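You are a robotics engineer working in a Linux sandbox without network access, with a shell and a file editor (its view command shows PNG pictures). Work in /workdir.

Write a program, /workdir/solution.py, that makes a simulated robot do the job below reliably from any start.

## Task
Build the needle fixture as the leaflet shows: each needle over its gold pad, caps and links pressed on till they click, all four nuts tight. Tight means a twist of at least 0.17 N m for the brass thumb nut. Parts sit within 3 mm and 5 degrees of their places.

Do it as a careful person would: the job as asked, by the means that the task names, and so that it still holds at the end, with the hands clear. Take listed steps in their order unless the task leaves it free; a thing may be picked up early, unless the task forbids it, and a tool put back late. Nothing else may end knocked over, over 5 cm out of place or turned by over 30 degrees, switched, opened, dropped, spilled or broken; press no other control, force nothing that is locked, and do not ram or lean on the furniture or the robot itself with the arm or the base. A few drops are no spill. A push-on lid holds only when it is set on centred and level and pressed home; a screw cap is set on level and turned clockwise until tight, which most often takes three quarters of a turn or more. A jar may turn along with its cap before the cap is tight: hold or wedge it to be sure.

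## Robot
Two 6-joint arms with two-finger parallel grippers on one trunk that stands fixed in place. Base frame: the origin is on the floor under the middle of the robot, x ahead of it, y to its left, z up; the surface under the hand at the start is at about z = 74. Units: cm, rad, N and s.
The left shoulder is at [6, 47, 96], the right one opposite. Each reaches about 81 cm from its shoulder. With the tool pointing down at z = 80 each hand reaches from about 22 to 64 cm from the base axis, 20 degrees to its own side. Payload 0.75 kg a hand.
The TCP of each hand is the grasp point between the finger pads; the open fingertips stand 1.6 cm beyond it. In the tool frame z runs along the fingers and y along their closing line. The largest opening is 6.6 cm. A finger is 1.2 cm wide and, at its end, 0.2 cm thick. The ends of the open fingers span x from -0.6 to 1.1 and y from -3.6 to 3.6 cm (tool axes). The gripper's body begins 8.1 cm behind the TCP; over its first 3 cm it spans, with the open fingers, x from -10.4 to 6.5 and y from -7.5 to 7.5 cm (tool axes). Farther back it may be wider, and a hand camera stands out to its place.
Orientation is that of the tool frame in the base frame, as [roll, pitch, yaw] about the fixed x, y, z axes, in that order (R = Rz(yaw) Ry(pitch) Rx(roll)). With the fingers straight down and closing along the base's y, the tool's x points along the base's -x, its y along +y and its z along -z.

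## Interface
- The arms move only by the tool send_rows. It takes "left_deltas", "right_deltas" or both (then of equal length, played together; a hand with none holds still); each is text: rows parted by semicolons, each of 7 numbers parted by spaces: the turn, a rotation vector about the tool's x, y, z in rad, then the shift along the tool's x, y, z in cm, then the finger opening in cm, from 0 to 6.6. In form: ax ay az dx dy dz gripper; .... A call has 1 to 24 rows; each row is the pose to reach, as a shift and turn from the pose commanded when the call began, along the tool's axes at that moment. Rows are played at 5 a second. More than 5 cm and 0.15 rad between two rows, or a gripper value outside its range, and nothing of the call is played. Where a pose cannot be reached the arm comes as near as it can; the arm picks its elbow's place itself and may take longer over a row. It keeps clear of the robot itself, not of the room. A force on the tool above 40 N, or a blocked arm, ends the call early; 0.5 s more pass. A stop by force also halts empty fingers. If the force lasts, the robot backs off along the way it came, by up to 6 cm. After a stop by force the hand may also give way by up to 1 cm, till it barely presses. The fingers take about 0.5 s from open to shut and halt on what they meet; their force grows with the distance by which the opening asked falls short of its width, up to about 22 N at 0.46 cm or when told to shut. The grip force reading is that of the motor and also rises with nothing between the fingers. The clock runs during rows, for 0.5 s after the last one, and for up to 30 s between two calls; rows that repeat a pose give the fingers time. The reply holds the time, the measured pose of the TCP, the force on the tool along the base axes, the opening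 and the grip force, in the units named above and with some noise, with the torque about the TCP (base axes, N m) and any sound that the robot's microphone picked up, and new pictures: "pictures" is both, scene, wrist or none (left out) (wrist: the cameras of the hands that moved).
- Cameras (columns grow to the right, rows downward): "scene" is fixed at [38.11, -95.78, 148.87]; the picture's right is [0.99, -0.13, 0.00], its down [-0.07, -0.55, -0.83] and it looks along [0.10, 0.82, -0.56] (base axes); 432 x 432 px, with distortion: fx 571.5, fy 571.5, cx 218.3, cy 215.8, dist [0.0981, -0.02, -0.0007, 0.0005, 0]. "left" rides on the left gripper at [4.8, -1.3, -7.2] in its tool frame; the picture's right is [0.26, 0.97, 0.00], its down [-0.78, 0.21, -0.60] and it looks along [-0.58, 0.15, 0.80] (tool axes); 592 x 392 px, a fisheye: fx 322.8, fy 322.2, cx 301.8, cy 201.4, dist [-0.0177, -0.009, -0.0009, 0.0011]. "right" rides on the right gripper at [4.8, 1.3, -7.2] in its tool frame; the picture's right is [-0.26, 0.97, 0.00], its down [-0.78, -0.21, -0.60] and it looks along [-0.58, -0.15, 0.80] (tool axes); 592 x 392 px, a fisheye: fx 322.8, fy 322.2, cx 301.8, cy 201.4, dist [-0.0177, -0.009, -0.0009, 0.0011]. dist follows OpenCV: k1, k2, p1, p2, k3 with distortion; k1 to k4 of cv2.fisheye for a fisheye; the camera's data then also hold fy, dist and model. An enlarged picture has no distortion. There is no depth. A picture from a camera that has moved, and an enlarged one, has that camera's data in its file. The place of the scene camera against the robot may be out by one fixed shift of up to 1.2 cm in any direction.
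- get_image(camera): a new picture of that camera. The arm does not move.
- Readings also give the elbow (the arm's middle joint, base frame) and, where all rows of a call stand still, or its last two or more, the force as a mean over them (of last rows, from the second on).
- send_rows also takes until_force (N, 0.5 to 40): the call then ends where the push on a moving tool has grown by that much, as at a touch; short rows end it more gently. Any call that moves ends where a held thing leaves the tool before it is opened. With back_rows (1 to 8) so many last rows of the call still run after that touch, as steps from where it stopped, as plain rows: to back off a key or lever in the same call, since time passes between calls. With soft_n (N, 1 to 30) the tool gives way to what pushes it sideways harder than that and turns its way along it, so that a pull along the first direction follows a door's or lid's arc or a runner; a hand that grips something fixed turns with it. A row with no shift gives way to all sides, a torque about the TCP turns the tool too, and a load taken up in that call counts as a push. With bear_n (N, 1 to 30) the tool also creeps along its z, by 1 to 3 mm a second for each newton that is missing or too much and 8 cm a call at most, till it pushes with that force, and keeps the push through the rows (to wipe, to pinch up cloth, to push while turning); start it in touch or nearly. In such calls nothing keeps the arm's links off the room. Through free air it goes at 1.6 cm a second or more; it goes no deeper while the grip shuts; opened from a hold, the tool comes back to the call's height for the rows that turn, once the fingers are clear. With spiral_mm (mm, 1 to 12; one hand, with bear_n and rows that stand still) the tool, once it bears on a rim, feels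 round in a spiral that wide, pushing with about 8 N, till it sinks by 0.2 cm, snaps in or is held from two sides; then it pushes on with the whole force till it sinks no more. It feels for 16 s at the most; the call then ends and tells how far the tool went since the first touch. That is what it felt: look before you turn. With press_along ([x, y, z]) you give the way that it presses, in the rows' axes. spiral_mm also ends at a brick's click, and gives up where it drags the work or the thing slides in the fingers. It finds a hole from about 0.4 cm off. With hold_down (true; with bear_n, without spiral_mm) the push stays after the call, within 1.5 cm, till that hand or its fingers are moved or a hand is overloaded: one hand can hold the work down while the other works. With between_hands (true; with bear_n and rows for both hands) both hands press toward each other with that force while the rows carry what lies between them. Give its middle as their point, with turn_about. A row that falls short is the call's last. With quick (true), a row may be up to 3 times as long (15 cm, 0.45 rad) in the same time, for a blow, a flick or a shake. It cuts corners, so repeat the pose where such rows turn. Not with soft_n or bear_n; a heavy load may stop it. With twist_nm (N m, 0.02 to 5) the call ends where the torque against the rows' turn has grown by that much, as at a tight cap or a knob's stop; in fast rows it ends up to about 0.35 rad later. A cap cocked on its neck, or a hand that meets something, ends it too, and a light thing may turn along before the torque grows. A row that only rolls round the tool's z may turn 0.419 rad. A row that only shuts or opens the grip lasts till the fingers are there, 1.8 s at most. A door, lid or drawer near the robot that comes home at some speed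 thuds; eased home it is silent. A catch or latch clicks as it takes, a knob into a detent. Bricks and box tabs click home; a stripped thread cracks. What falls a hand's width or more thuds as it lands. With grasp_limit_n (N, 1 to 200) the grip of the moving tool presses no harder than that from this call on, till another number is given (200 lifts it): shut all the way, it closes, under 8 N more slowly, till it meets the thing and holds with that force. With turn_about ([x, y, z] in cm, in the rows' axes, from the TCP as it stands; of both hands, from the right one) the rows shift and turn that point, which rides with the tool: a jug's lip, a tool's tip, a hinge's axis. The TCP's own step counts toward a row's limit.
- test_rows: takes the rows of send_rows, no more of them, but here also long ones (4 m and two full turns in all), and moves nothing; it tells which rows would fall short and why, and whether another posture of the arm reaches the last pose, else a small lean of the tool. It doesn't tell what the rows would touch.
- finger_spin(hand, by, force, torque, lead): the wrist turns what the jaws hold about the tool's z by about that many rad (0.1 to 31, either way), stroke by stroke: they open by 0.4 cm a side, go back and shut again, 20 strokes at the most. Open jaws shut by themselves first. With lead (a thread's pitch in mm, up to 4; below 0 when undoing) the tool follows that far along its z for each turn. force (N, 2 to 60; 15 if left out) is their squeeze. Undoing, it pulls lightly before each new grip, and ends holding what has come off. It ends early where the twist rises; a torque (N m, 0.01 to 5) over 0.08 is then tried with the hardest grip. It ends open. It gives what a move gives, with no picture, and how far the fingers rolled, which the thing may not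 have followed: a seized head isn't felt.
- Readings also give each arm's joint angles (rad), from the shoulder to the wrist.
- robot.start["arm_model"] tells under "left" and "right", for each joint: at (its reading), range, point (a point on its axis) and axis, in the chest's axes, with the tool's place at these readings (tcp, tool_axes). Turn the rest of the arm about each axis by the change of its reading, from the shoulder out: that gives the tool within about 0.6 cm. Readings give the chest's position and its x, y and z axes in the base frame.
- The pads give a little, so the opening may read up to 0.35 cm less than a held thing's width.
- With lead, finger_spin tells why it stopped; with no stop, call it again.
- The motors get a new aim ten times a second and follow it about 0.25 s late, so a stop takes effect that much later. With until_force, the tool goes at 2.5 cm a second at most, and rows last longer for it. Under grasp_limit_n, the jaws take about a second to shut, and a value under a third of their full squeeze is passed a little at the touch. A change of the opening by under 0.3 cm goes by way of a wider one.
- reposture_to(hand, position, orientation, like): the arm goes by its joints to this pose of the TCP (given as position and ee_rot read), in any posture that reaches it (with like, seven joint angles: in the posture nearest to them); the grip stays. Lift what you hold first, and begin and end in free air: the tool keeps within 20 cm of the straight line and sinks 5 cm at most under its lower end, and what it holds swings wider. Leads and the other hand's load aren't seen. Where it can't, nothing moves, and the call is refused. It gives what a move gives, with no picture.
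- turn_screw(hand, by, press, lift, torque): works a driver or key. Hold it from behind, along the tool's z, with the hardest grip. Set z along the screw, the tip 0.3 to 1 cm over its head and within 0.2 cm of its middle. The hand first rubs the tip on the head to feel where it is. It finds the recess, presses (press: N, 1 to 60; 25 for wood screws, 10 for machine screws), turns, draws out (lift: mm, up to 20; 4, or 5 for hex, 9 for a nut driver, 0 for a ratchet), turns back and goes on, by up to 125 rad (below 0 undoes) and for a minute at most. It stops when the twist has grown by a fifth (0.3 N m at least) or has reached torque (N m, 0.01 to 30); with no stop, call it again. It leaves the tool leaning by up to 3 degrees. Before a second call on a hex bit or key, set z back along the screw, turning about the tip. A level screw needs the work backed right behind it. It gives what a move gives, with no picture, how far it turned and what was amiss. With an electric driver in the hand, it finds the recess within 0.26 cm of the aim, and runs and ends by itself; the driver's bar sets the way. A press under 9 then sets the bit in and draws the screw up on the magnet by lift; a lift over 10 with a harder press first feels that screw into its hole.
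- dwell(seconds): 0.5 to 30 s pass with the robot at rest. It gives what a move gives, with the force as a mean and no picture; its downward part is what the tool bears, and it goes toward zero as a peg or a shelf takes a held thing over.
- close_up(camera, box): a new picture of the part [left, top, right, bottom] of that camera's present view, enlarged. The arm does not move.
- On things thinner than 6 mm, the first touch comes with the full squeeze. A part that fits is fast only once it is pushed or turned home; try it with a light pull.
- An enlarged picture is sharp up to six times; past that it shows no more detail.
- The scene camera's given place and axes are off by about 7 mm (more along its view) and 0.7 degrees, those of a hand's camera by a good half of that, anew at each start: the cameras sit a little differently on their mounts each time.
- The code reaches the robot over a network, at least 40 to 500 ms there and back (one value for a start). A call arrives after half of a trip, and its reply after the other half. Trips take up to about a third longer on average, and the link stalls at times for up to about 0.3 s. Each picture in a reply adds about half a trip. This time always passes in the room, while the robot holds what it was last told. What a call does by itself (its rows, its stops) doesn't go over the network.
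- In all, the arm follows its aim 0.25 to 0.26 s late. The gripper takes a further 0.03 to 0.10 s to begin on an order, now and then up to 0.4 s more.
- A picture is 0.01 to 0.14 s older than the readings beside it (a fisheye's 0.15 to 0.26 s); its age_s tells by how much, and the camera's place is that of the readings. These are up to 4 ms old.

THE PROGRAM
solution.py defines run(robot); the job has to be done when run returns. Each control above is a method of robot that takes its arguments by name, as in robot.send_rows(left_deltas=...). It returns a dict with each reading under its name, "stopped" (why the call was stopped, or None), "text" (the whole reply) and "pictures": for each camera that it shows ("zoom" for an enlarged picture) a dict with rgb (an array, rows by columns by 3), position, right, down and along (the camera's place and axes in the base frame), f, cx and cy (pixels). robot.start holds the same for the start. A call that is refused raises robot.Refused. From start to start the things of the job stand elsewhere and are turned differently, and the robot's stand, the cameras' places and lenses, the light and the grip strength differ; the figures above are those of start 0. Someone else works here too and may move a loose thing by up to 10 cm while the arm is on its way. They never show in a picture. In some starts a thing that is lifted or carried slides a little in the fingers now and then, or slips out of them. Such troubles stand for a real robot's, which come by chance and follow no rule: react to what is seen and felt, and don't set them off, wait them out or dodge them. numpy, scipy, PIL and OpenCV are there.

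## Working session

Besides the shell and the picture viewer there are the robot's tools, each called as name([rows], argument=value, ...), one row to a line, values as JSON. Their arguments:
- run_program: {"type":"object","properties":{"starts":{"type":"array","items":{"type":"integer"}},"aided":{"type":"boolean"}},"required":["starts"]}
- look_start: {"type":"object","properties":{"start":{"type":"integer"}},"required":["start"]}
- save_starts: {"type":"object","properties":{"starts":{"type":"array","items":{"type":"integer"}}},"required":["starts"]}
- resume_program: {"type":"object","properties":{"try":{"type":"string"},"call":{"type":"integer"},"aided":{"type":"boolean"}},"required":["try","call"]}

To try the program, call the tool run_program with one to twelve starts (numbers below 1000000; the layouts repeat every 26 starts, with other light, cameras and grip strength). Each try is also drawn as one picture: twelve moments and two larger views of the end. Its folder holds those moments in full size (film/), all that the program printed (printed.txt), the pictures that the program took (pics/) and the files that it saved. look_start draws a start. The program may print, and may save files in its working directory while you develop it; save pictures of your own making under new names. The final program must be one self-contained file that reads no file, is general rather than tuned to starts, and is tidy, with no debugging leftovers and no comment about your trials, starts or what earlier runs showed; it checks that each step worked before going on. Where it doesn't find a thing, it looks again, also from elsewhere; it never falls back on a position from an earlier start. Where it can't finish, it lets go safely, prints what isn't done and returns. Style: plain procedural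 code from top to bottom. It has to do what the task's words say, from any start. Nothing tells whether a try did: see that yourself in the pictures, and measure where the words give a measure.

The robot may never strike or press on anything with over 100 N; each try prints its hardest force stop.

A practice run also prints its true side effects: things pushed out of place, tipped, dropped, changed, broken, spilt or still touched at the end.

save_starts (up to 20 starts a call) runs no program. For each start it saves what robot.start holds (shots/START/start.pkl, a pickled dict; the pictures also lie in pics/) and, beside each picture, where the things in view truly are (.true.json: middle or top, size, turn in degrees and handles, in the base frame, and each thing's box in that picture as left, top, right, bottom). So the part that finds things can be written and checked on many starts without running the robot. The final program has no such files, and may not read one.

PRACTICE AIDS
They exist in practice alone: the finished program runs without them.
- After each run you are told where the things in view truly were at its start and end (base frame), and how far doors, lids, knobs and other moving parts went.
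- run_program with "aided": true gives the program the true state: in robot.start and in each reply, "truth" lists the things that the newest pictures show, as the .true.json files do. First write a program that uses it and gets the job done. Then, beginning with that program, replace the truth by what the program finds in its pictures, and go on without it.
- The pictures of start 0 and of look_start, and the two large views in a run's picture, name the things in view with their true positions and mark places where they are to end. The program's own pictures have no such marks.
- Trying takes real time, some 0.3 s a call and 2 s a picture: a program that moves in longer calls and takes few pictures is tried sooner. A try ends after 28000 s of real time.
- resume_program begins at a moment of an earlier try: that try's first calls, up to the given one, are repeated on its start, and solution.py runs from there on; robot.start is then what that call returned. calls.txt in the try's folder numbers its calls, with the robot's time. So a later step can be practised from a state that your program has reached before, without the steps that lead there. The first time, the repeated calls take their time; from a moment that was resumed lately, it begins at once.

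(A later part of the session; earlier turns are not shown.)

```bash
cd /workdir && cat src/60_plan.py src/70_carry.py
```

```text
# ---------------------------------------------------------------- choosing grips and places

@cache
def grips_for(kind):
    """All the ways to hold a kind of part, in its axes; swivel is an axis about which the pads leave it free."""
    grips = []
    for touch, (across, past), (wide, high), turns, most, rolls, skews, cost in GRIPS[kind.split()[-1]]:
        leans = np.arange(-int(most / 0.15), int(most / 0.15) + 1) * 0.15
        for turn, lean, roll, (tilt, twist, shift), spare in product(turns, leans, rolls, skews, (1.6, 0.8)):
            side, hand = frame(touch, rot([roll, 0, 0])), hand_frame((0, 0, 0), turn, lean) @ frame((across, 0, past))
            width = wide * abs(np.cos(roll)) + high * abs(np.sin(roll))
            span = width + 0.6 * abs(tilt) + 2.0 * abs(twist)
            extra = 0.8 * (spare < 1) + 5 * (abs(lean) > 0.46 and cost < 5) + np.abs([tilt, twist, shift]) @ [20, 26, 4]
            approach = side @ frame(R=rot([tilt * np.cos(turn), tilt * np.sin(turn), twist])) @ hand @ frame((0, shift, 0))
            grips.append((side @ hand, approach, touch, (0, 0, "arm" in kind and width > 1.5),
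                          width, span, min(OPEN, span + spare + 2 * abs(shift)), 0.45 - 0.5 * abs(tilt), cost + extra))
    return np.array(grips, dtype=[("frame", float, (4, 4)), ("approach", float, (4, 4)), ("touch", float, 3), ("swivel", float, 3)]
                    + [(name, float) for name in ("width", "span", "opening", "give", "cost")])


def off_table(tips, grips):
    """The fingertips' frames raised so that the open fingers clear the table, and the cost of so shallow a grip."""
    drop = 0.5 * np.abs(tips[..., 2, 0]) + (grips["opening"] / 2 + 0.18) * np.abs(tips[..., 2, 1])
    lift = np.maximum(0, TABLE + 0.12 + drop - tips[..., 2, 3])
    tips = tips.copy()
    tips[..., 2, 3] += lift
    return tips, np.where(lift < grips["give"], 3 * lift, np.inf)


@cache
def hand_points():
    """Points on the fingers and then on the body, and how each moves along y with the width held and with the opening."""
    (low, high), upper = np.array(FINGER_HULLS[0]).reshape(2, 4, 3), np.array(FINGER_HULLS[1]).reshape(2, 4, 3)
    finger = np.concatenate([low + t * (high[[0, 2, 1, 3]] - low) for t in (0, 0.15, 0.3, 0.5, 0.75, 1)]
                            + [upper.mean(axis=0)[[0, 2, 1, 3]]])
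    outer = np.tile([0, 0, 0.5, 0.5], 7)
    still = np.zeros(len(HAND_BODY))
    return (np.r_[finger, finger * [1, -1, 1], HAND_BODY], np.r_[0.5 - outer, outer - 0.5, still], np.r_[outer, -outer, still])


def hand_costs(arm, tips, grips, layers):
    """How awkward each of some fingertip frames is: leaning, near the joints' stops or near things; inf if it won't do."""
    shape = tips.shape[:-2]
    tips, grips = tips.reshape(-1, 4, 4), np.broadcast_to(grips, shape).ravel()
    costs = np.full(len(tips), np.inf)
    rows = np.nonzero(tips[:, 2, 2] < -0.6)[0]
    margin = margin_of(arm, rough_joints(arm, tips[rows]))
    rows, margin = rows[margin > 0], margin[margin > 0]
    points, by_width, by_opening = hand_points()
    fingers, body = slice(-len(HAND_BODY)), slice(-len(HAND_BODY), None)
    for first in range(0, len(rows), 2000):
        some, slack = rows[first:first + 2000], margin[first:first + 2000]
        local = np.tile(points, (len(some), 1, 1))
        local[..., 1] += grips["width"][some, None] * by_width + grips["opening"][some, None] * by_opening
        world = local @ tips[some, :3, :3].transpose(0, 2, 1) + tips[some, None, :3, 3]
        tops = layers[cells_of(world)]
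        tops[:, body, 0] = tops[:, body, 2].clip(1.0)
        depth = (tops - (world[..., 2:] - TABLE)).clip(0)
        hazard = depth[:, body, 3] / LEVELS[-1]
        cost = (depth.max(axis=1).clip(0, 0.5)[:, 1:3] @ [4, 1.2] + 3 * np.tanh(depth[:, fingers, 3].sum(axis=1) / 12)
                + 55 * hazard.max(axis=1) + hazard.sum(axis=1)
                + 5 * (1 + tips[some, 2, 2]) + 6 * np.maximum(0, 0.2 - slack) + 500 * np.maximum(0, 0.03 - slack))
        costs[some] = np.where(depth[..., 0].max(axis=1) > 0.1, np.inf, cost)
    return costs.reshape(shape)


def clutter_near(bench, point):
    """The clutter's heights; what a part at point lies on or beside can't be high."""
    near = np.linalg.norm(map_points(0)[..., :2] - point[:2], axis=2) < 3.5
    return np.where(near, bench["clutter"].clip(0, 2.0), bench["clutter"])


def room_for(bench, part):
    things = on_base(bench, bench["plate"]) + shapes_of(others_than(bench, part))
    return obstacles(things, clutter_near(bench, place_of(part)))


def pick_costs(bench, arm, part, layers):
    """The cost of taking a part with each of its grips; those like one that has missed cost more."""
    grips = grips_for(part["kind"])
    tips, shallow = off_table(part["pose"] @ grips["approach"], grips)
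    costs = hand_costs(arm, tips, grips, layers) + grips["cost"] + shallow
    for tip in bench["missed"]:
        costs += 5 * np.exp(-((tips - tip)[:, :3] ** 2 @ [3, 3, 3, 0.5]).sum(axis=1))
    return costs


def turns_of(kind):
    period = SHAPES[kind]["period"] or np.pi / 12
    return np.array([frame(R=rot_z(turn)) for turn in np.arange(0, 2 * np.pi - 1e-3, period)])


def site_costs(bench, arm, step, grips, plate):
    """The cost of fitting a part, held with each of the grips, at each of the turns at which it fits."""
    kind, goal, _ = step
    tips = (plate @ flat_frame(*goal) @ turns_of(kind))[:, None] @ grips["frame"]
    costs = hand_costs(arm, tips, grips, obstacles(on_base(bench, plate), bench["clutter"])) + 8 * (1 + tips[..., 2, 2])
    roll = -arm["sign"] * rough_joints(arm, tips)[..., 5]
    return costs + (3 * np.maximum(0, roll + 0.3) if kind == "nut" else 0.1 * np.abs(roll))


def fitting_costs(bench, arm, step, plate):
    """The same for all the grips of a part, at the best turn."""
    grips = grips_for(step[0])
    costs = np.full(len(grips), np.inf)
    costs[grips["cost"] < 5] = site_costs(bench, arm, step, grips[grips["cost"] < 5], plate).min(axis=0)
    return costs


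def direct_way(bench, part, step):
    """The cost, the arm and the grip with which a part is best taken and fitted in one go; no grip if that is too awkward."""
    layers, ways, easiest = room_for(bench, part), [], np.inf
    for arm in bench["arms"]:
        costs = pick_costs(bench, arm, part, layers)
        easiest = min(easiest, costs.min())
        costs += fitting_costs(bench, arm, step, bench["plate"])
        ways.append((costs.min(), arm, grips_for(part["kind"])[costs.argmin()]))
    cost, arm, grip = min(ways, key=lambda way: way[0])
    return cost, arm, grip if cost < max(11, easiest + 5) else None


def free_places(bench, arm, part, rest):
    """Random poses in which a part could be set down, and how cramped each is."""
    shape = SHAPES[part["kind"]]
    used = heights(on_base(bench, bench["plate"]) + shapes_of(others_than(bench, part))) > 0
    room = cv2.distanceTransform((bench["free"] & ~used & ~bench["reserved"]).astype(np.uint8), cv2.DIST_L2, 5) * CELL
    reach = np.linalg.norm(map_points(0)[..., :2] - arm["points"][1, :2], axis=2)
    spots = map_points(0)[(room > 1.0) & (reach < 70) & (map_points(0)[..., 0] < bench["first plate"][0, 3] + 9)]
    if not len(spots):
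        return np.zeros((0, 4, 4)), np.zeros(0)
    poses = np.tile(np.eye(4), (8000, 1, 1))
    poses[:, :3, 3] = RANDOM.choice(spots, len(poses))
    poses[:, :3, :3] = Rotation.from_rotvec(RANDOM.uniform(-np.pi, np.pi, (len(poses), 1)) * [0, 0, 1]).as_matrix()
    poses = poses @ resting(shape, rest)
    body = body_of(shape, 1.2)
    gaps = room[cells_of(body @ poses[:, :3, :3].transpose(0, 2, 1) + poses[:, None, :3, 3])].min(axis=1)
    chosen = np.nonzero(gaps > 0.7)[0][:700]
    return poses[chosen], 1.5 * np.maximum(0, 2.0 - gaps[chosen])


def fewer(costs, count):
    """The indices of some of the cheapest of the finite costs, chosen with a little chance."""
    order = np.argsort(costs + RANDOM.uniform(0, 2.5, len(costs)))[:count]
    return order[np.isfinite(costs[order])]


def onward_costs(bench, step, poses, layers, upright):
    """The cost of going on from each pose: of fitting the part from there, or else of standing it up."""
    grips = grips_for(step[0])
    site = apply(bench["planned plate"], step[1][:3])
    worker = nearest_arm(bench, site)
    costs = 25 + 0.5 * np.abs(np.linalg.norm(poses[:, :2, 3] - worker["points"][1, :2], axis=1) - 45)
    for arm in bench["arms"]:
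        after = fitting_costs(bench, arm, step, bench["planned plate"]) if upright else np.where(
            grips["frame"][:, 2, 2] < -0.65, 8.0, np.inf)
        down = np.min(poses[:1, 2, :3] @ grips["frame"][:, :3, 2].T, axis=0) < -0.6
        some = fewer(np.where(down, after + grips["cost"], np.inf), 50)
        if len(some):
            tips, shallow = off_table(poses[:, None] @ grips["approach"][some], grips[some])
            then = hand_costs(arm, tips, grips[some], layers) + shallow + (after + grips["cost"])[some]
            costs = np.minimum(costs, then.min(axis=1))
    return costs


def tipping(tips):
    """Whether one finger lies so far over the other that it tips a part over as the hand draws away."""
    return np.abs(tips[..., 2, 1]) > 0.72


def drawn_aside(tips):
    """The fingertips' frames drawn level toward the lower finger's side."""
    aside = tips.copy()
    aside[..., :2, 3] -= 5 * tips[..., :2, 1] * tips[..., 2:3, 1]
    return aside


def ways_down(kind):
    """The rests in which a part may be let go, each with the rest that it is then tipped into and a cost."""
    upright = SHAPES[kind]["rests"][0]
    ways = [(upright, upright, 0), ((np.pi, 0, 0), (np.pi, 0, 0), 80)]
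    for side in (-1, 1):
        lying, aslant = (side * QUARTER, 0.07 * ("arm" in kind), 0), (side * 0.35, 0, 0)
        ways.append((lying, lying, 40))
        if "arm" in kind:
            ways += [((side * 0.7, -0.1, 0), upright, 8), ((side * 2.27, 0.07, 0), lying, 48)]
        if kind == "cap":
            ways.append((aslant, aslant, 8))
    return sorted(ways, key=lambda way: way[2])


def best_put(bench, arm, part, grips, costs):
    """The cost, the grip and the pose with which a part is best set down on its way to the base."""
    shape, step = SHAPES[part["kind"]], next(step for step in STEPS[len(bench["fitted"]):] + STEPS if step[0] == part["kind"])
    layers = obstacles(on_base(bench, bench["plate"]) + shapes_of(others_than(bench, part)), bench["clutter"])
    strict = layers.copy()
    strict[..., 0] = np.maximum(layers[..., 2], widened((bench["clutter"] + 1.5) * ~bench["free"], 1.2) - 0.4)
    best = (np.inf, None, None)
    for rest, outcome, extra in ways_down(part["kind"]):
        tips = resting(shape, rest) @ grips["frame"]
        suited = tipping(tips) & (grips["touch"][:, 0] < 3) if rest != outcome else ~tipping(tips)
        some = fewer(np.where((tips[:, 2, 2] < -0.6) & suited, costs, np.inf), 20)
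        if not len(some) or costs[some].min() + extra > best[0] - 3:
            continue
        poses, cramped = free_places(bench, arm, part, rest)
        tips = poses[:, None] @ grips["frame"][some]
        totals = hand_costs(arm, tips, grips[some], layers if rest == outcome else strict) + costs[some] + cramped[:, None]
        if rest != outcome:
            totals += hand_costs(arm, drawn_aside(tips), grips[some], strict) + cramped[:, None]
        able = np.isfinite(totals).any(axis=1)
        if able.any():
            poses, totals = poses[able], totals[able]
            ends = poses @ inv(resting(shape, rest)) @ resting(shape, outcome)
            far = np.linalg.norm(poses[:, :2, 3] - place_of(part)[:2], axis=1)
            totals += (onward_costs(bench, step, ends, layers, extra < 20) + extra + 0.02 * far)[:, None]
            i, j = np.unravel_index(totals.argmin(), totals.shape)
            best = min(best, (totals[i, j], grips[some[j]], poses[i]), key=lambda way: way[0])
    return best


def relay_way(bench, part):
    """The cost, the arm and the grip with which a part is best taken to a better place, if need be with a tight squeeze."""
    layers, ways = room_for(bench, part), []
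    for _ in range(3):
        for arm in bench["arms"]:
            cost, grip, _ = best_put(bench, arm, part, grips_for(part["kind"]), pick_costs(bench, arm, part, layers))
            ways.append((cost, arm, grip))
        if any(grip is not None for _, _, grip in ways):
            break
        layers[..., 0] = -widened(-layers[..., 0], CELL)
    return min(ways, key=lambda way: way[0])


# ---------------------------------------------------------------- taking and setting down

def backed(tip, distance):
    return tip @ frame((0, 0, -distance))


def miss_of(arm, tip):
    return (tip - true_tip(arm))[:3, 3]


def set_grip(robot, arm, opening):
    """Opens or shuts the fingers gently, with the arm at rest."""
    for _ in range(3):
        grips = np.linspace(arm["width"], opening, int(abs(opening - arm["width"]) / 0.6) + 2)[1:].tolist() + [opening]
        if not send(robot, arm, np.zeros((len(grips), 6)), np.clip(grips, 0, OPEN)):
            return
    raise RuntimeError("the fingers were stopped")


def vantage(arm, tip, back, shift):
    """A place behind tip from which the camera sees what lies there."""
    places = [tip @ frame((share * shift, 0, -back)) for share in (1, 0.5, 0)]
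    return next((place for place in places if margin_of(arm, joints_for(arm, place)) > -0.05), places[-1])


def holding(arm):
    return arm["held"] is not None and arm["width"] > max(0.15, arm["held"]["grip"]["width"] - 0.7)


def held_part(arm):
    return dict(arm["held"], pose=true_tip(arm) @ arm["held"]["pose"])


def between_pads(grip, pose):
    """The pose nearest to this one that a part can have between the shut fingers."""
    nominal = inv(grip["frame"])[:3, :3]
    axes = np.array([[0, 1, 0], nominal @ grip["swivel"]])
    pitch, swivel = axes * (rot_vector(pose[:3, :3] @ nominal.T) @ np.linalg.pinv(axes))[:, None]
    touch = np.clip(apply(pose, grip["touch"]), [-9, -0.07, -9], [9, 0.07, 9])
    return frame(touch, rot(pitch) @ rot(swivel) @ nominal) @ frame(-grip["touch"])


def close_on(robot, arm, tip, grip):
    """Comes down along the fingers to tip and shuts them; backs off and tells if that went wrong."""
    glide(robot, arm, backed(tip, 1.8), grip=grip["opening"])
    glide(robot, arm, shifted(tip, miss_of(arm, backed(tip, 1.8)) * [0.5, 0.5, 0]), 0.5)
    note("  at grip", (miss_of(arm, tip) @ tip[:3, :3]).round(2))  #D
    if miss_of(arm, tip) @ tip[:3, 2] < 0.45:
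        set_grip(robot, arm, 0.0)
        note("  shut %.2f of %.2f" % (arm["width"], grip["width"]))  #D
        if max(0.15, grip["width"] - 0.55) < arm["width"] < grip["span"] + 0.35:
            return True
        set_grip(robot, arm, grip["opening"])
    glide(robot, arm, backed(true_tip(arm), 4.0))
    return False


def let_go(robot, arm, opening):
    arm["held"] = None
    set_grip(robot, arm, opening)
    glide(robot, arm, backed(true_tip(arm), 3.0), 1.0)


def take(robot, bench, arm, part, grip):
    """Looks at a part from over it, grips it and lifts it."""
    kind, shape, planned = part["kind"], SHAPES[part["kind"]], part["pose"] @ grip["approach"]
    TAG[0] = "take " + kind  #D
    note("take", kind, arm["side"], place_of(part).round(1), "lean %.0f" % np.degrees(np.pi - lean_of(planned)), "x %.1f w %.2f span %.2f cost %.1f" % (grip["touch"][0], grip["width"], grip["span"], grip["cost"]))  #D
    call_on(robot, bench, arm)
    bench["missed"].append(planned)
    behind = apply(inv(grip["approach"]), body_of(shape))[:, 0].max()
    move_over(robot, arm, vantage(arm, planned, 8.0, max(0.0, behind - 2.5)), OPEN)
    view = dict(look_at(robot, arm, part, 1.8), least=0.6)
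    loose = "arm" in kind or over_plate(bench["plate"], place_of(part))
    guesses = [shifted(part["pose"], [x, y, 0]) for x, y in ((0, 0), (0.7, 0), (-0.7, 0), (0, 0.7), (0, -0.7))]
    pose = make_out([view], kind, guesses, 0.3, *((0.1, 0.02) if loose else ()))
    merit = merit_of([view], kind, pose)
    LOG[view["n"]]["fit"] = (kind, pose)  #D
    note("  seen #%d %.2f" % (view["n"], merit), (place_of(dict(part, pose=pose)) - place_of(part)).round(2), np.degrees(rot_vector(pose[:3, :3] @ part["pose"][:3, :3].T)).round(1))  #D
    if merit < min(LIKELY, part.get("merit", 1.0) - 0.06) - 0.04 or ("arm" in kind and wrong_way_up(view, shape, pose)):
        lose(bench, part)
        raise RuntimeError("the %s doesn't lie as it did" % kind)
    part["pose"] = pose
    tip = off_table(pose @ grip["approach"], grip)[0]
    glide(robot, arm, backed(tip, 6.0))
    if not close_on(robot, arm, tip, grip):
        part["misses"] = part.get("misses", 0) + 1
        if part["misses"] == 2:
            lose(bench, part)
        raise RuntimeError("the fingers didn't get hold of the %s" % kind)
    held = between_pads(grip, inv(true_tip(arm)) @ pose)
    held[1, 3] -= apply(held, grip["touch"])[1]
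    arm["held"] = {"kind": kind, "pose": held, "grip": grip}
    bench["parts"] = others_than(bench, part)
    glide(robot, arm, raised(true_tip(arm), 2.5), 1.0)
    if not holding(arm):
        raise RuntimeError("the %s slipped out" % kind)
    bench["missed"].pop()


def check_held(arm, view):
    """Measures where the held part sits in the fingers, and whether it has slid; gives the share of its edges that show."""
    if not holding(arm):
        raise RuntimeError("the %s slipped out" % arm["held"]["kind"])
    shape, before, grip = SHAPES[arm["held"]["kind"]], arm["held"]["pose"], arm["held"]["grip"]
    own = dict(seen_from(view, inv(arm["tip"])), least=0.25)
    cuts = cuts_around([own], shape, before, 1.0, np.clip(110 / radius_of(shape), 20, 45))
    axes = np.array([[0, 1, 0], before[:3, :3] @ grip["swivel"]])
    motions = np.r_[np.eye(6)[:3], np.c_[np.cross(axes, before[:3, :3] @ (middle_of(shape) - grip["touch"])), axes]]
    fits = []
    for slide, spread, doubt in SLIDES:
        search = np.array(spread)[:, None] * motions
        rough = hunt(cuts, shape, shifted(before, [0, 0, slide]), search)
        pose = between_pads(grip, fit(cuts, shape, rough, rough, 2 * search))
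        slid = abs(apply(pose - before, grip["touch"])[2])
        fits.append((rate(cuts, shape, pose)[0] - doubt - 0.15 * slid, pose))
    share, pose = max(fits, key=lambda item: item[0])
    LOG[view["n"]]["fit"] = (arm["held"]["kind"], view["frame"] @ arm["tip"] @ pose)  #D
    note("  in hand #%d" % view["n"], np.array([f[0] for f in fits]).round(2), "w %.2f" % arm["width"], np.r_[(apply(pose, grip["touch"]) - apply(inv(grip["frame"]), grip["touch"])).round(2), np.degrees(rot_vector(pose[:3, :3] @ grip["frame"][:3, :3])).round(1)])  #D
    if share > 0.35:
        arm["held"]["pose"] = pose
    return share


def laying(arm, pose):
    """The fingertips' frame that lays the held part at pose, or as near to that as the hand may lean."""
    held = arm["held"]
    tip = pose @ inv(held["pose"])
    if tip[2, 2] < -0.59:
        return tip
    tip = pose @ held["grip"]["frame"]
    return raised(tip, TABLE - apply(tip @ held["pose"], body_of(SHAPES[held["kind"]]))[:, 2].min())


def set_down(robot, bench, arm):
    """Sets what the arm holds on a free place of the table, and tips it over there if it is to be righted."""
    kind, grip = arm["held"]["kind"], arm["held"]["grip"]
    TAG[0] = "put " + kind  #D
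    way = best_put(bench, arm, held_part(arm), np.array([grip]), np.zeros(1))
    pose = way[2]
    if pose is None:
        raise RuntimeError("no room to set the %s down" % kind)
    note("put", kind, pose[:3, 3].round(1), "lean %.0f cost %.1f" % (np.degrees(lean_of(pose)), way[0]))  #D
    move_over(robot, arm, raised(laying(arm, pose), 3.0))
    check_held(arm, look_at(robot, arm, held_part(arm), 1.0))
    tip = laying(arm, pose)
    glide(robot, arm, raised(tip, -0.05), 0.5)
    note("  down", miss_of(arm, tip).round(2))  #D
    if miss_of(arm, tip)[2] < -0.8:
        bench["reserved"] = bench["reserved"] | (heights(shapes_of([held_part(arm)])) > 0)
        raise RuntimeError("something lies where the %s was to go" % kind)
    part = {"kind": kind, "pose": shifted(pose, -miss_of(arm, tip) * [1, 1, 0])}
    bench["parts"].append(part)
    if lean_of(pose) > 0.2:
        lose(bench, part)
    if tipping(pose @ grip["frame"]):
        arm["held"] = None
        set_grip(robot, arm, grip["width"] + 0.5)
        glide(robot, arm, drawn_aside(tip), 0.3)
    else:
        let_go(robot, arm, min(grip["opening"], arm["width"] + 1.6))


def free_hands(robot, bench):
    """Sets down what a hand still holds, or notes where it was lost."""
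    for arm in bench["arms"]:
        if arm["held"]:
            set_grip(robot, arm, 0.0)
        if holding(arm):
            set_down(robot, bench, arm)
        elif arm["held"]:
            lose(bench, held_part(arm))
            arm["held"] = None


def relay(robot, bench, part):
    """Takes a part to a place from which it is easier to go on."""
    part = lying_on(bench, part) or part
    cost, arm, grip = relay_way(bench, part)
    note("relay cost %.1f" % cost)  #D
    if grip is None:
        lose(bench, part)
        raise RuntimeError("no way to move the %s" % part["kind"])
    take(robot, bench, arm, part, grip)
    set_down(robot, bench, arm)
```

```bash
cd /workdir && cat src/75_fit.py src/90_run.py
```

```text
# ---------------------------------------------------------------- fitting a part

def sight_base(robot, bench, arm, around):
    """A view of the base round a point, and the base's frame as that view shows it."""
    inward = (bench["plate"][:3, 3] - around) * [0.25, 0.25, 0]
    for radius, rough in ((6.0, False), (11.0, False), (11.0, True)):
        if not rough:
            view = look(robot, arm, np.r_[box_round(around, radius - 1.0), box_round(around + inward, radius)])
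        sight = sight_plate(view, bench["plate"], rough)
        if sight is not None:
            seen = view["frame"] @ inv(sight["frame"])
            note("  dots #%d %d" % (view["n"], sight["count"]), (apply(seen @ inv(bench["plate"]), around) - around).round(2), np.degrees(rot_vector(seen[:3, :3] @ bench["plate"][:3, :3].T)).round(1))  #D
            if lean_of(seen) < 0.06:
                bench["plate"] = bench["planned plate"] = flat_frame(seen[0, 3], seen[1, 3], PLATE_TOP, yaw_of(seen))
                return view, seen
    bench["base lost"] = True
    raise RuntimeError("the base isn't where it was")


def aim_at(robot, bench, arm, goal):
    """Sees the base and the held part in one picture; gives the fingertips' frame with the part at its goal."""
    view, seen = sight_base(robot, bench, arm, place_of(held_part(arm)))
    if check_held(arm, view) < 0.35:
        raise RuntimeError("the %s sits askew in the fingers" % arm["held"]["kind"])
    return seen @ goal @ inv(arm["held"]["pose"])


def settle(robot, arm, tip, offset):
    """Comes down on tip in stages, each making up for the miss of the last; gives the offset that it takes."""
    for _ in range(2):
        glide(robot, arm, raised(shifted(tip, offset), 1.0))
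        for height in (0.5, 0.0):
            glide(robot, arm, raised(shifted(tip, offset), height), 0.5)
            miss = miss_of(arm, tip) * [1, 1, 0]
            note("    settle", miss_of(arm, raised(tip, height)).round(2))  #D
            offset = np.clip(offset + 0.5 * miss, -0.4, 0.4)
        if np.linalg.norm(miss) < 0.1:
            break
    return offset


def wiggle(robot, arm, tip, size, turn):
    """Feels round tip in a spiral, pressing lightly."""
    path = []
    for t in np.linspace(0, 1, 21)[1:]:
        shift = size * np.sqrt(t) * np.array([np.cos(15 * t), np.sin(15 * t), 0]) * (t < 1)
        path.append(joints_for(arm, frame(tip[:3, 3] + shift, rot_z(turn * np.sin(3 * np.pi * t)) @ tip[:3, :3]), arm["q"]))
    follow(robot, arm, path)


def sink_to(robot, arm, tip, offset, height, feel):
    """Lowers the held part to a height over its goal, feeling round if asked; tells whether it got there."""
    glide(robot, arm, raised(shifted(tip, offset), height), 0.4)
    note("    sink to %.2f" % height, (-miss_of(arm, tip)).round(2), st(arm))  #D
    if -miss_of(arm, tip)[2] > height + 0.3 and feel:
        wiggle(robot, arm, raised(shifted(tip, offset), height), 0.3, 0.035 * (SHAPES[arm["held"]["kind"]]["period"] > 0))
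        note("    wiggled", (-miss_of(arm, tip)).round(2), st(arm))  #D
    return -miss_of(arm, tip)[2] < height + 0.3


def press(robot, arm, tip):
    """Presses straight down toward tip, harder and harder, till a click is heard or the hand slips past it."""
    for force in (8, 14, 19, 23, 27, 31):
        miss = miss_of(arm, tip)
        if not arm["clicked"] and miss[2] < 0.55 and np.linalg.norm(miss[:2]) < 0.45:
            q = joints_for(arm, raised(tip, -miss[2]), arm["q"])
            J = forward(arm, q)[1]
            way = np.sign(np.linalg.solve(J, [0, 0, -1, 0, 0, 0])) * [0, 1, 1, 0, 0, 0]
            play(robot, arm, [lead(arm, q, way) - J[2] * force / STIFFNESS] * 3)
            note("    press", force, (-miss_of(arm, tip)).round(2), st(arm))  #D
    play(robot, arm, [lead(arm, arm["q"], 0)] * 2)


def push_home(robot, arm, step, tip, offset, misses):
    """Takes the held part from over its place down into it; tells whether it may be let go there."""
    kind, _, entry = step
    if kind == "nut":
        return sink_to(robot, arm, tip, offset, 0.45, False) or -miss_of(arm, tip)[2] < 0.9
    if kind == "board":
        sink_to(robot, arm, tip, offset, -0.2, False)
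        wiggle(robot, arm, raised(shifted(tip, offset), -0.3), 0.4, 0.03)
        note("    wiggled", (-miss_of(arm, tip)).round(2), st(arm))  #D
        return -miss_of(arm, tip)[2] < 0.2
    if not sink_to(robot, arm, tip, offset, entry - 0.6, misses > 0):
        return False
    if kind in SNAPS:
        press(robot, arm, shifted(tip, miss_of(arm, tip) * [-0.5, -0.5, 0]))
        return arm["clicked"] or (misses > 1 and np.linalg.norm(miss_of(arm, tip) * [2, 2, 1]) < 0.6)
    offset = (offset - miss_of(arm, tip) * [1, 1, 0]) / 2
    if not sink_to(robot, arm, tip, offset, entry - 1.3, True):
        return False
    return sink_to(robot, arm, tip, offset, -0.05, kind != "pillar") or kind == "pillar"


def insert(robot, bench, arm, step):
    """Puts the held part in its place, and leaves the fingers on it."""
    kind, goal, entry = step
    TAG[0] = "fit " + kind  #D
    costs = site_costs(bench, arm, step, np.array([arm["held"]["grip"]]), bench["plate"])[:, 0]
    if not np.isfinite(costs.min()):
        raise RuntimeError("the %s can't be fitted as it is held" % kind)
    goal, as_taken = flat_frame(*goal) @ turns_of(kind)[costs.argmin()], arm["held"]["pose"]
    move_over(robot, arm, lifted(bench["plate"] @ goal @ inv(as_taken)))
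    tip, offset, misses = aim_at(robot, bench, arm, goal), np.zeros(3), 0
    arm["clicked"] = False
    for attempt in range(7):
        offset = settle(robot, arm, raised(tip, entry + 0.45), offset)
        tip = aim_at(robot, bench, arm, goal)
        note("  off", (-miss_of(arm, tip)).round(2))  #D
        if np.linalg.norm(miss_of(arm, tip)[:2]) < 0.12 + 0.03 * attempt:
            if push_home(robot, arm, step, tip, offset, misses):
                return tip
            misses += 1
            glide(robot, arm, raised(true_tip(arm), entry + 1.5 + miss_of(arm, tip)[2]), 1.0)
            if misses == 2:
                arm["held"]["pose"] = as_taken
            tip = aim_at(robot, bench, arm, goal)
    raise RuntimeError("the %s won't go in" % kind)


def roll_to(robot, arm, angle, grip, stride=0.41, **options):
    """Sets the grip, then rolls the wrist alone; gives the reason if that stopped early."""
    by = angle + arm["sign"] * arm["q"][5]
    count = int(abs(by) / stride) + 1
    steps = [np.r_[0, 0, 0, 0, 0, by * min(1, i / count)] for i in range(count + 2)]
    return send(robot, arm, steps, [grip] * len(steps), **options)


def grip_nut(robot, arm, point):
    """Brings the wrist's axis over a stud, the fingertips level with point, and shuts the fingers."""
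    wrist = inv(step_frame(arm["errors"][6:12]) @ arm["mount"] @ arm["tip"])
    tip = hand_frame(point, yaw_of(true_tip(arm)) + np.pi) @ frame(wrist[:3, 2] * wrist[2, 3] / wrist[2, 2] - wrist[:3, 3])
    note("    regrip", (-miss_of(arm, tip)).round(2))  #D
    if np.linalg.norm(miss_of(arm, tip) * [1, 1, 0.7]) > 0.2:
        glide(robot, arm, tip, 0.5)
        note("        ->", (-miss_of(arm, tip)).round(2))  #D
    play(robot, arm, [lead(arm, joints_for(arm, tip, arm["q"]), 0)] * 3, 0.0)
    return arm["width"] > 1.7


def stroke(robot, arm, stride, twist):
    """Turns the nut in the fingers as far as the wrist goes; tells whether the twist rose by that much first."""
    stopped = roll_to(robot, arm, 2.75, 0.0, stride, twist_nm=twist)
    note("    stroke %.2f q5 %.2f z %.2f" % (stride, arm["q"][5], true_tip(arm)[2, 3] - PLATE_TOP), st(arm))  #D
    return "torque" in (stopped or "")


def screw_down(robot, arm, point):
    """Turns the nut in the fingers down in quick strokes and tight in a slow one; tells whether it came tight."""
    stops = 0
    for _ in range(18):
        if stroke(robot, arm, 0.41, 0.1):
            stops += 1
            roll_to(robot, arm, 1.4, 3.3)
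            roll_to(robot, arm, 1.4, 0.0)
            if stroke(robot, arm, 0.1, NUT_TWIST) or stops == 3:
                return True
        roll_to(robot, arm, -2.75, 3.3)
        if not grip_nut(robot, arm, point):
            return False
    return False


def in_place(robot, bench, arm, step):
    """Looks from above whether a part sits where it belongs; one that is seen beside its place is loose again."""
    kind, goal, _ = step
    TAG[0] = "check " + kind  #D
    part = {"kind": kind, "pose": bench["plate"] @ flat_frame(*goal), "merit": 0.0}
    allowed = np.array([0.2, 0.14, 0.04]) + 0.03 * bench["refits"] if kind == "board" else np.array([0.25, 0.25, 0.06])
    wanted = 2 if kind in SNAPS else 1
    for lean, roll in ((0.0, 0.0), (0.25, 0.35), (0.1, -0.35)):
        view_from(robot, arm, place_of(part), 19, 0.3, lean, 0.0, roll)
        view, seen = sight_base(robot, bench, arm, place_of(part))
        view["least"] = 0.5
        depth = 0.2 if kind == "nut" and not bench["placed"]["fast"] else 0.0
        pose = make_out([view], kind, [seen @ flat_frame(*goal)], 0.15, depth)
        off, merit = frame_step(inv(seen @ flat_frame(*goal)) @ pose), merit_of([view], kind, pose)
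        LOG[view["n"]]["fit"] = (kind, pose)  #D
        note("  check #%d %.2f" % (view["n"], merit), off[:3].round(2), np.degrees(off[3:]).round(1), truth_of(robot, kind))  #D
        if "arm" in kind and wrong_way_up(view, SHAPES[kind], pose):
            pose = rolled(pose, np.pi)
        elif merit > 0.4 and (np.abs(off[[0, 1, 5]]) < allowed).all():
            wanted -= 1
        if not wanted:
            return True
        if merit > part["merit"]:
            part.update(pose=pose, merit=merit)
    if part["merit"] > LIKELY:
        bench["parts"].append(part)
    else:
        lose(bench, part)
    return False


def press_on_top(robot, bench, arm, step):
    """Presses on a part that stands in its place with the shut fingertips; tells whether it clicked."""
    kind, goal, _ = step
    top = apply(bench["plate"] @ flat_frame(*goal), [0, 0, body_of(SHAPES[kind])[:, 2].max()])
    tip = hand_frame(top, heading_to(arm, top))
    arm["clicked"] = False
    move_over(robot, arm, raised(tip, 2.5), 0.0)
    settle(robot, arm, raised(tip, 0.9), np.zeros(3))
    press(robot, arm, tip)
    glide(robot, arm, raised(true_tip(arm), 3.0))
    return arm["clicked"]


def tighten_again(robot, bench, arm, step):
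    """Takes hold of a nut that stands on its stud and screws it down; tells whether it came tight."""
    stud = apply(bench["plate"] @ flat_frame(*step[1]), [0, 0, 0.5])
    move_over(robot, arm, raised(hand_frame(stud, heading_to(arm, stud)), 3.0), 3.6)
    try:
        return grip_nut(robot, arm, stud) and screw_down(robot, arm, stud)
    finally:
        let_go(robot, arm, 3.3)


def secure(robot, bench):
    """Checks the part last put in, and presses or screws it home if it isn't yet."""
    step = kind, goal, _ = STEPS[len(bench["fitted"])]
    placed = bench["placed"]
    arm = call_on(robot, bench, nearest_arm(bench, apply(bench["plate"], goal[:3])))
    if not (kind in SNAPS and placed["fast"]) and not in_place(robot, bench, arm, step):
        bench.update(placed=None, refits=bench["refits"] + 1)
        raise RuntimeError("the %s isn't in place" % kind)
    if placed["fast"] or placed["tries"] == 3:
        bench["fitted"].append({"kind": kind, "goal": flat_frame(*goal), "fast": placed["fast"]})
        bench.update(placed=None, refits=0)
        note("FITTED", kind, placed["fast"])  #D
    else:
        placed["tries"] += 1
        placed["fast"] = (tighten_again if kind == "nut" else press_on_top)(robot, bench, arm, step)


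def fit_next(robot, bench):
    """Takes the leaflet's next part and fits it, or brings it to where that can be done."""
    step = kind, _, _ = STEPS[len(bench["fitted"])]
    parts = [part for part in bench["parts"] if part["kind"] == kind]
    if not parts:
        if not search(robot, bench, kind):
            raise LookupError("no %s is to be found" % kind)
        return
    cost, arm, grip, part = min([direct_way(bench, part, step) + (part,) for part in parts], key=lambda way: way[0])
    note("direct %s %.1f" % (kind, cost))  #D
    if grip is None or lying_on(bench, part):
        relay(robot, bench, part)
        return
    take(robot, bench, arm, part, grip)
    tip = insert(robot, bench, arm, step)
    stud = apply(tip @ arm["held"]["pose"], [0, 0, 0.5])
    bench["placed"], arm["held"] = {"fast": False, "tries": 0}, None
    try:
        bench["placed"]["fast"] = screw_down(robot, arm, stud) if kind == "nut" else kind not in SNAPS or arm["clicked"]
    finally:
        let_go(robot, arm, min(grip["opening"], grip["width"] + 1.2))


# ---------------------------------------------------------------- the job

def get_ready(robot, bench):
    """Measures the fingers and the arms, finds the base and takes stock of the parts."""
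    arms = bench["arms"]
    measured = [measure_fingers(arm, start_view(robot, arm)) for arm in arms]
    plate = find_plate([start_view(robot, arm) for arm in arms])
    for arm in arms:
        take_command(robot, arm, joints_for(arm, home_of(arm)))
    ahead = np.array([50.0, 0.0, PLATE_TOP]) if plate is None else plate[:3, 3]
    for arm, done in zip(arms, measured):
        for turn in (0.0, 0.4, -0.4):
            if not done and view_from(robot, call_on(robot, bench, arm), ahead + [-8, 16 * arm["sign"], 0], 22, 0.4, 0, turn):
                done = measure_fingers(arm, look(robot, arm))
                note("fingers again", done)  #D
    find_base(robot, bench, arms[0], ahead)
    for arm in arms:
        views = calibrate(robot, bench, call_on(robot, bench, arm), arm is arms[0], 7)
        note("calibrated", arm["side"], len(views), bench["plate"][:2, 3].round(1))  #D
        if len(views) < 3:
            raise LookupError("the %s camera doesn't make out the base" % arm["side"])
        arm["table"] = table_colour(views, bench["plate"])
    bench["first plate"] = bench["plate"].copy()
    survey(robot, bench, apply(bench["plate"], np.c_[SURVEY, np.zeros(len(SURVEY))]), SHAPES)
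    note("stock", *["%s:%.2f" % (part["kind"].replace(" ", "_"), part["merit"]) for part in bench["parts"]])  #D
    for kind in SHAPES:
        if lacking(bench, kind):
            search(robot, bench, kind)
    snapshot(bench)  #D


def go_on(robot, bench):
    """Does the one thing that is most pressing."""
    free_hands(robot, bench)
    if bench["base lost"]:
        find_base(robot, bench, nearest_arm(bench, bench["plate"][:3, 3]), bench["plate"][:3, 3])
    elif bench["lost"]:
        search(robot, bench, bench["lost"].pop())
    elif out_of_reach(bench, bench["plate"]) > (0.6 if len(bench["fitted"]) > 2 else 0.0) and not fits_from_afar(bench):
        bring_base(robot, bench)
    elif bench["placed"]:
        secure(robot, bench)
    else:
        fit_next(robot, bench)


def build(robot, bench):
    """Goes through the leaflet, trying again after each mishap as long as there is progress."""
    idle = 0
    while len(bench["fitted"]) < len(STEPS) and idle < (30 if len(bench["fitted"]) > 2 else 50):
        done = len(bench["fitted"])
        checkpoint(bench)  #D
        try:
            go_on(robot, bench)
        except (RuntimeError, ValueError, robot.Refused) as trouble:
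            print("Trying again:", trouble)
            note("TROUBLE", trouble, traceback.format_exc() if isinstance(trouble, ValueError) else "")  #D
        idle = 0 if len(bench["fitted"]) > done else idle + 1


def stand_clear(robot, bench):
    """Lets go of whatever is held and takes both hands away."""
    for _ in range(3):
        try:
            free_hands(robot, bench)
            send_home(robot, bench["arms"])
            return
        except (RuntimeError, ValueError, robot.Refused) as trouble:
            print("Trying again:", trouble)


def run(robot):
    cv2.setNumThreads(1)
    bench = {
        "arms": [new_arm(robot, side) for side in ("right", "left")],
        "parts": [], "fitted": [], "lost": [], "last seen": {}, "missed": [], "placed": None, "refits": 0,
        "free": np.zeros(MAP_SIZE, bool), "reserved": np.zeros(MAP_SIZE, bool),
        "solid": np.ones((len(LEVELS), MAP_SIZE[0] // 2, MAP_SIZE[1] // 2), bool),
    }
    BENCH.append(bench)  #D
    for arm in bench["arms"]:
        take_reply(arm, robot.start)
    try:
        get_ready(robot, bench)
        build(robot, bench)
    except (LookupError, RuntimeError, ValueError, robot.Refused) as trouble:
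        print("Stopped:", trouble)
        note("STOPPED", traceback.format_exc())  #D
    stand_clear(robot, bench)
    left = [part["kind"] + " (in place, but not felt to be fast)" for part in bench["fitted"] if not part["fast"]]
    left += [kind for kind, _, _ in STEPS[len(bench["fitted"]):]]
    print("Not done: " + ", ".join(left) if left else "The fixture is built.")
```

```bash
cd /workdir && cat src/80_drag.py; cat dev/hook.py; cat dev/build.sh dev/n.sh
```

```text
# ---------------------------------------------------------------- bringing the base into reach

def upright_reach(arm, toward):
    """How far from its shoulder the arm can turn a nut."""
    heading, radii = heading_to(arm, toward), np.arange(45, 65, 0.1)
    tips = np.tile(hand_frame((0, 0, PLATE_TOP + 4.3), heading), (len(radii), 1, 1))
    tips[:, :2, 3] = arm["points"][1, :2] + radii[:, None] * [np.cos(heading), np.sin(heading)]
    return radii[margin_of(arm, rough_joints(arm, tips)) > 0.06].max()


def out_of_reach(bench, plate):
    """By how much the worst of the base's places lies beyond the better arm's reach."""
    places = apply(plate, [(*at, 0) for at in STUDS + PINS + SOCKETS])[:, :2]
    return np.min([np.linalg.norm(places - arm["points"][1, :2], axis=1) - arm["reach"] for arm in bench["arms"]], axis=0).max()


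def fits_from_afar(bench):
    """Whether the next part is one of the two wide ones, and a leaning hand can lay it on the base as that stands."""
    step = STEPS[len(bench["fitted"])]
    return step[0] in WIDE and any(fitting_costs(bench, arm, step, bench["plate"]).min() < 7 for arm in bench["arms"])


def dragged(plate, handle, shift):
    """The base's frame once a point of it is drawn on by a small shift; the rest trails behind."""
    at = apply(plate, handle)
    lever = (at - plate[:3, 3]) / np.linalg.norm(handle)
    return frame(at + shift, rot_z(np.cross(lever, shift)[2] / 18)) @ frame(-at) @ plate


def swept_by(plates):
    swept = np.zeros(MAP_SIZE, np.uint8)
    for plate in plates:
        cv2.fillConvexPoly(swept, np.transpose(cells_of(plate_corners(plate))[::-1]).astype(np.int32), 1)
    return swept > 0


def handle_for(bench, arm):
    """The frame and the grips of the corner socket on the arm's side, or of the link once that covers it."""
    for part in bench["fitted"]:
        if "link" in part["kind"] and part["goal"][1, 3] * arm["sign"] > 0:
            return part["goal"], grips_for(part["kind"])
    return flat_frame(*SOCKETS[0 if arm["sign"] > 0 else -1], 0), grips_for("socket")


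def room_round(bench, handle, parts):
    """The obstacles round a handle, without the handle itself."""
    base = {"solids": [solid for solid in BASE["solids"] if solid[:2] != tuple(handle[:2, 3])]}
    fitted = on_base(dict(bench, fitted=[part for part in bench["fitted"] if part["goal"] is not handle]), bench["plate"])[1:]
    return obstacles([(base, bench["plate"])] + fitted + shapes_of(parts), bench["clutter"])


def pull_costs(arm, handle, grips, plates, layers):
    """For each grip its cost, least with a finger behind the handle, and through how many of the frames it can pull."""
    tips = np.tile(plates[0] @ handle @ grips["frame"], (len(plates), 1, 1, 1))
    shifts = ((np.array(plates) - plates[0]) @ handle)[:, :3, 3]
    tips[..., :3, 3] += shifts[:, None]
    counts = np.cumprod(margin_of(arm, rough_joints(arm, tips)) > 0.03, axis=0).sum(axis=0)
    across = 1 - np.abs(tips[0, :, :3, 1] @ shifts[1])
    costs = hand_costs(arm, tips[0], grips, layers) + grips["cost"] + 5 * across + 2 * (counts < len(plates))
    return np.where(counts >= min(6, len(plates)), costs, np.inf), counts


def plan_drag(bench):
    """The best straight pull on a corner of the base: its cost, the arm and the base's frames on the way."""
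    passable = bench["free"].astype(np.uint8)
    passable[max(0, bench["front edge"] - int(3.0 / CELL)):bench["front edge"]] = 1
    room = cv2.distanceTransform(passable, cv2.DIST_L2, 5) * CELL
    footprints = [heights(shapes_of([part])) > 0 for part in bench["parts"]]
    ways = [(np.inf, None, None)]
    for arm in bench["arms"]:
        handle, grips = handle_for(bench, arm)
        layers = room_round(bench, handle, [])
        for angle in np.radians(np.arange(-10, 100, 4)):
            plates, way = [bench["plate"]], np.array([-np.cos(angle), arm["sign"] * np.sin(angle), 0])
            while len(plates) < 36 and out_of_reach(bench, plates[-1]) > -1.2:
                plates.append(dragged(plates[-1], handle[:3, 3], way))
            effort = pull_costs(arm, handle, grips, plates, layers)[0].min()
            while out_of_reach(bench, plates[-1]) < -0.3:
                fresh = swept_by(plates) & ~swept_by(plates[:1])
                near = widened(fresh, 1.0) > 0
                turn = abs(yaw_of(inv(bench["first plate"]) @ plates[-1]))
                cost = (effort + 0.15 * len(plates) + 4 * max(0.0, 1.2 + out_of_reach(bench, plates[-1]))
                        + 40 * max(0.0, turn - 0.35) + sum((near & footprint).any() for footprint in footprints)
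                        + 5 * max(0.0, 1.5 - room[fresh].min()) + 3 * CELL ** 2 * (room[fresh] == 0).sum())
                ways.append((cost, arm, plates))
                plates = plates[:-1]
    return min(ways, key=lambda way: way[0])


def find_base(robot, bench, arm, guess):
    """Finds the base anew, near guess first."""
    TAG[0] = "base"  #D
    call_on(robot, bench, arm)
    if not any(locate_base(robot, bench, arm, guess + shift) for shift in ([0, 0, 0], [0, -15, 0], [0, 15, 0])):
        raise LookupError("the base is not to be found")
    bench.update({"planned plate": bench["plate"], "base lost": False})


def bring_base(robot, bench):
    """Clears one part out of the base's way or, once the way is clear, draws the base into reach."""
    cost, arm, plates = plan_drag(bench)
    if not np.isfinite(cost):
        raise LookupError("the base can't be brought into reach")
    bench["planned plate"], bench["reserved"] = plates[-1], widened(swept_by(plates), 1.0) > 0
    in_way = [part for part in bench["parts"] if (bench["reserved"] & (heights(shapes_of([part])) > 0)).any()]
    note("drag plan %.1f" % cost, arm["side"], len(plates), plates[-1][:2, 3].round(1), "%.0f" % np.degrees(yaw_of(plates[-1])), [part["kind"] for part in in_way])  #D
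    if in_way:
        relay(robot, bench, max(in_way, key=lambda part: radius_of(SHAPES[part["kind"]])))
        return
    TAG[0] = "drag"  #D
    handle, grips = handle_for(bench, arm)
    costs, counts = pull_costs(arm, handle, grips, plates, room_round(bench, handle, bench["parts"]))
    if not np.isfinite(costs.min()):
        corner = (plates[0] @ handle)[:3, 3]
        relay(robot, bench, min(bench["parts"], key=lambda part: np.linalg.norm(place_of(part) - corner)))
        return
    grip, plates = grips[costs.argmin()], plates[:counts[costs.argmin()]]
    note("  pull", len(plates), "cost %.1f" % costs.min(), "lean %.0f" % np.degrees(np.pi - lean_of(grip["frame"])), "along %.2f" % abs((plates[0] @ handle @ grip["frame"])[:3, 1] @ ((plates[1] - plates[0]) @ handle)[:3, 3]))  #D
    call_on(robot, bench, arm)
    move_over(robot, arm, vantage(arm, plates[0] @ handle @ grip["frame"], 8.0, 0.0), OPEN)
    _, seen = sight_base(robot, bench, arm, apply(plates[0], handle[:3, 3] * [0.6, 0.7, 0]))
    if np.linalg.norm(((seen - plates[0]) @ handle)[:3, 3]) > 1.5:
        return
    if not close_on(robot, arm, bench["plate"] @ handle @ grip["frame"], grip):
        raise RuntimeError("the fingers didn't get hold of the base")
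    end = shifted(true_tip(arm), ((plates[-1] - plates[0]) @ handle)[:3, 3] - [0, 0, 0.3])
    bench["base lost"] = True
    try:
        glide(robot, arm, shifted(blend(true_tip(arm), end, 0.1), [0, 0, -0.25]), 0.7)
        for lag in (0.0, 1.0):
            glide(robot, arm, shifted(end, lag * miss_of(arm, end) * [1, 1, 0]), 0.7)
            note("  dragged", miss_of(arm, end).round(2), st(arm))  #D
        glide(robot, arm, true_tip(arm))
    finally:
        bench["plate"] = shifted(plates[-1], -miss_of(arm, end) * [1, 1, 0])
        bench["reserved"] = np.zeros(MAP_SIZE, bool)
        let_go(robot, arm, grip["opening"])
    find_base(robot, bench, arm, bench["plate"][:3, 3])
    calibrate(robot, bench, arm, True, 3)
    note("base at", bench["plate"][:2, 3].round(1), "%.0f" % np.degrees(yaw_of(bench["plate"])), "out %.1f" % out_of_reach(bench, bench["plate"]))  #D


import resource, pickle, time, traceback, copy
np.set_printoptions(precision=2, suppress=True, linewidth=250)
LOG = []
TAG = [""]
TIMES = {}
NOTES = []
BENCH = []
SPY = []
SNAP = {}
T0 = time.time()
class Spy:
    def __init__(self, robot):
        self._r = robot; self.start = robot.start; self.Refused = robot.Refused; self.last = robot.start; self.calls = 0
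    def __getattr__(self, name):
        f = getattr(self._r, name)
        def g(**k):
            if time.time() - T0 > LIMIT[0]: raise TimeoutError("time")
            t = time.time(); r = f(**k); self.last = r; self.calls += 1
            e = TIMES.setdefault(name, [0, 0.0]); e[0] += 1; e[1] += time.time() - t
            for l in r["text"].split("\n"):
                if l.startswith("heard"): note("   ", l)
            return r
        return g
LIMIT = [7000]
def note(*a):
    NOTES.append("%4d %4d " % (SPY[0].calls if SPY else 0, time.time() - T0) + " ".join(str(x) for x in a))
SENT = []
_send = send
def send(robot, arm, steps, grips, **o):
    aim = arm["aim"] @ step_frame(np.array(steps[-1], float)); r = _send(robot, arm, steps, grips, **o); s = arm["side"]
    SENT.append(dict(call=robot.calls, side=s, tag=TAG[0], q=arm["q"], cmd=read_joints(arm, aim, arm["q"]), tip=true_tip(arm), w=arm["width"], stopped=r,
                     F=np.r_[arm["reply"][s + "_contact_force"], arm["reply"][s + "_moment"]]))
    return r
_print = print
def print(*a):
    if not str(a[0]).startswith("Trying"): _print(*[str(x)[:200] for x in a])
_look = look
def look(robot, arm, *a, **k):
    view = _look(robot, arm, *a, **k)
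    rec = {x: y for x, y in view.items() if x not in ("smooth", "rgb", "clear")}
    rec.update(jpg=cv2.imencode(".jpg", view["rgb"][:, :, ::-1], [cv2.IMWRITE_JPEG_QUALITY, 93])[1], side=arm["side"], tag=TAG[0], n=len(LOG),
               truth=robot.last.get("truth"), call=robot.calls, held=copy.deepcopy(arm["held"]), plate=np.array(BENCH[0].get("plate", np.eye(4))))
    view["n"] = len(LOG)
    LOG.append(rec)
    return view
_look_down = look_down
def look_down(robot, arm, target, turn=0.0):
    view = _look_down(robot, arm, target, turn)
    if view is not None: LOG[-1]["target"] = target
    return view
NAME={'board nest':'nest','red test board':'board','steel pillar':'pillar','white retaining cap':'cap','brass thumb nut':'nut'}
def kind_of(n): return NAME.get(n,n.replace('needle ','').replace('supply ',''))
def truth_of(robot, kind):
    th = robot.last.get("truth") or []
    b = [t for t in th if t["name"] == "fixture base"]
    if not b: return ""
    P = inv(flat_frame(b[0]["centre"][0], b[0]["centre"][1], 75.1, np.radians(b[0]["yaw"] + 90)))
    out = [apply(P, t["centre"]).round(2) for t in th if kind_of(t["name"]) == kind]
    return "truth " + " ".join(str(c) for c in out if abs(c[0]) < 9 and abs(c[1]) < 11)
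def st(arm):
    r = arm["reply"]; s = arm["side"]
    return "w %.2f F %s Mz %.2f %s" % (arm["width"], np.array(r[s + "_contact_force"]).round(0), r[s + "_moment"][2], (r["stopped"] or "")[:60])
def plain(bench):
    return copy.deepcopy(dict(bench, arms=[{k: v for k, v in a.items() if k != "reply"} for a in bench["arms"]]))
import zlib
def checkpoint(bench):
    if SPY: SNAP[SPY[0].calls] = zlib.compress(pickle.dumps(plain(bench)), 3)
def snapshot(bench):
    SNAP["ready"] = plain(bench)
_run = run
def run(robot):
    robot = Spy(robot); SPY.append(robot)
    try:
        _run(robot)
    except Exception:
        note("CRASH", traceback.format_exc()); print("CRASH", traceback.format_exc()[-400:])
    print("troubles", sum("TROUBLE" in n for n in NOTES), "cpu", round(time.process_time()), "wall", round(time.time() - T0), "MB", resource.getrusage(0).ru_maxrss // 1024)
    open("notes.txt", "w").write("\n".join(NOTES) + "\n")
    pickle.dump(dict(views=LOG, bench=plain(BENCH[0]), snap=SNAP, sent=SENT, truth=robot.start.get("truth")), open("log.pkl", "wb"))
#!/bin/bash
# usage: build.sh [final | dev files]
cd /workdir
cat src/*.py dev/hook.py > dev/sol.py
if [ "$1" = final ]; then cat src/*.py | grep -v '#D$' > solution.py; else cat src/*.py dev/hook.py $(for f in "$@"; do echo dev/$f; done) > solution.py; fi
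python3 -m py_compile solution.py && python3 -m pyflakes solution.py 2>/dev/null; wc -l solution.py
#!/bin/bash
# n.sh run/start from to [filter-out]
awk -v a=$2 -v b=$3 '$1>=a && $1<=b' /workdir/runs/${1/\//_start}/notes.txt | grep -v -E "${4:-^$}" | sed -E 's/^ *([0-9]+) +[0-9]+/\1/; s/  +/ /g; s/\[ /[/g; s/ \]/]/g; s/stopped in row//; s/\(the readings.*//; s/; the commanded pose.*//' | cut -c1-${W:-150}
```

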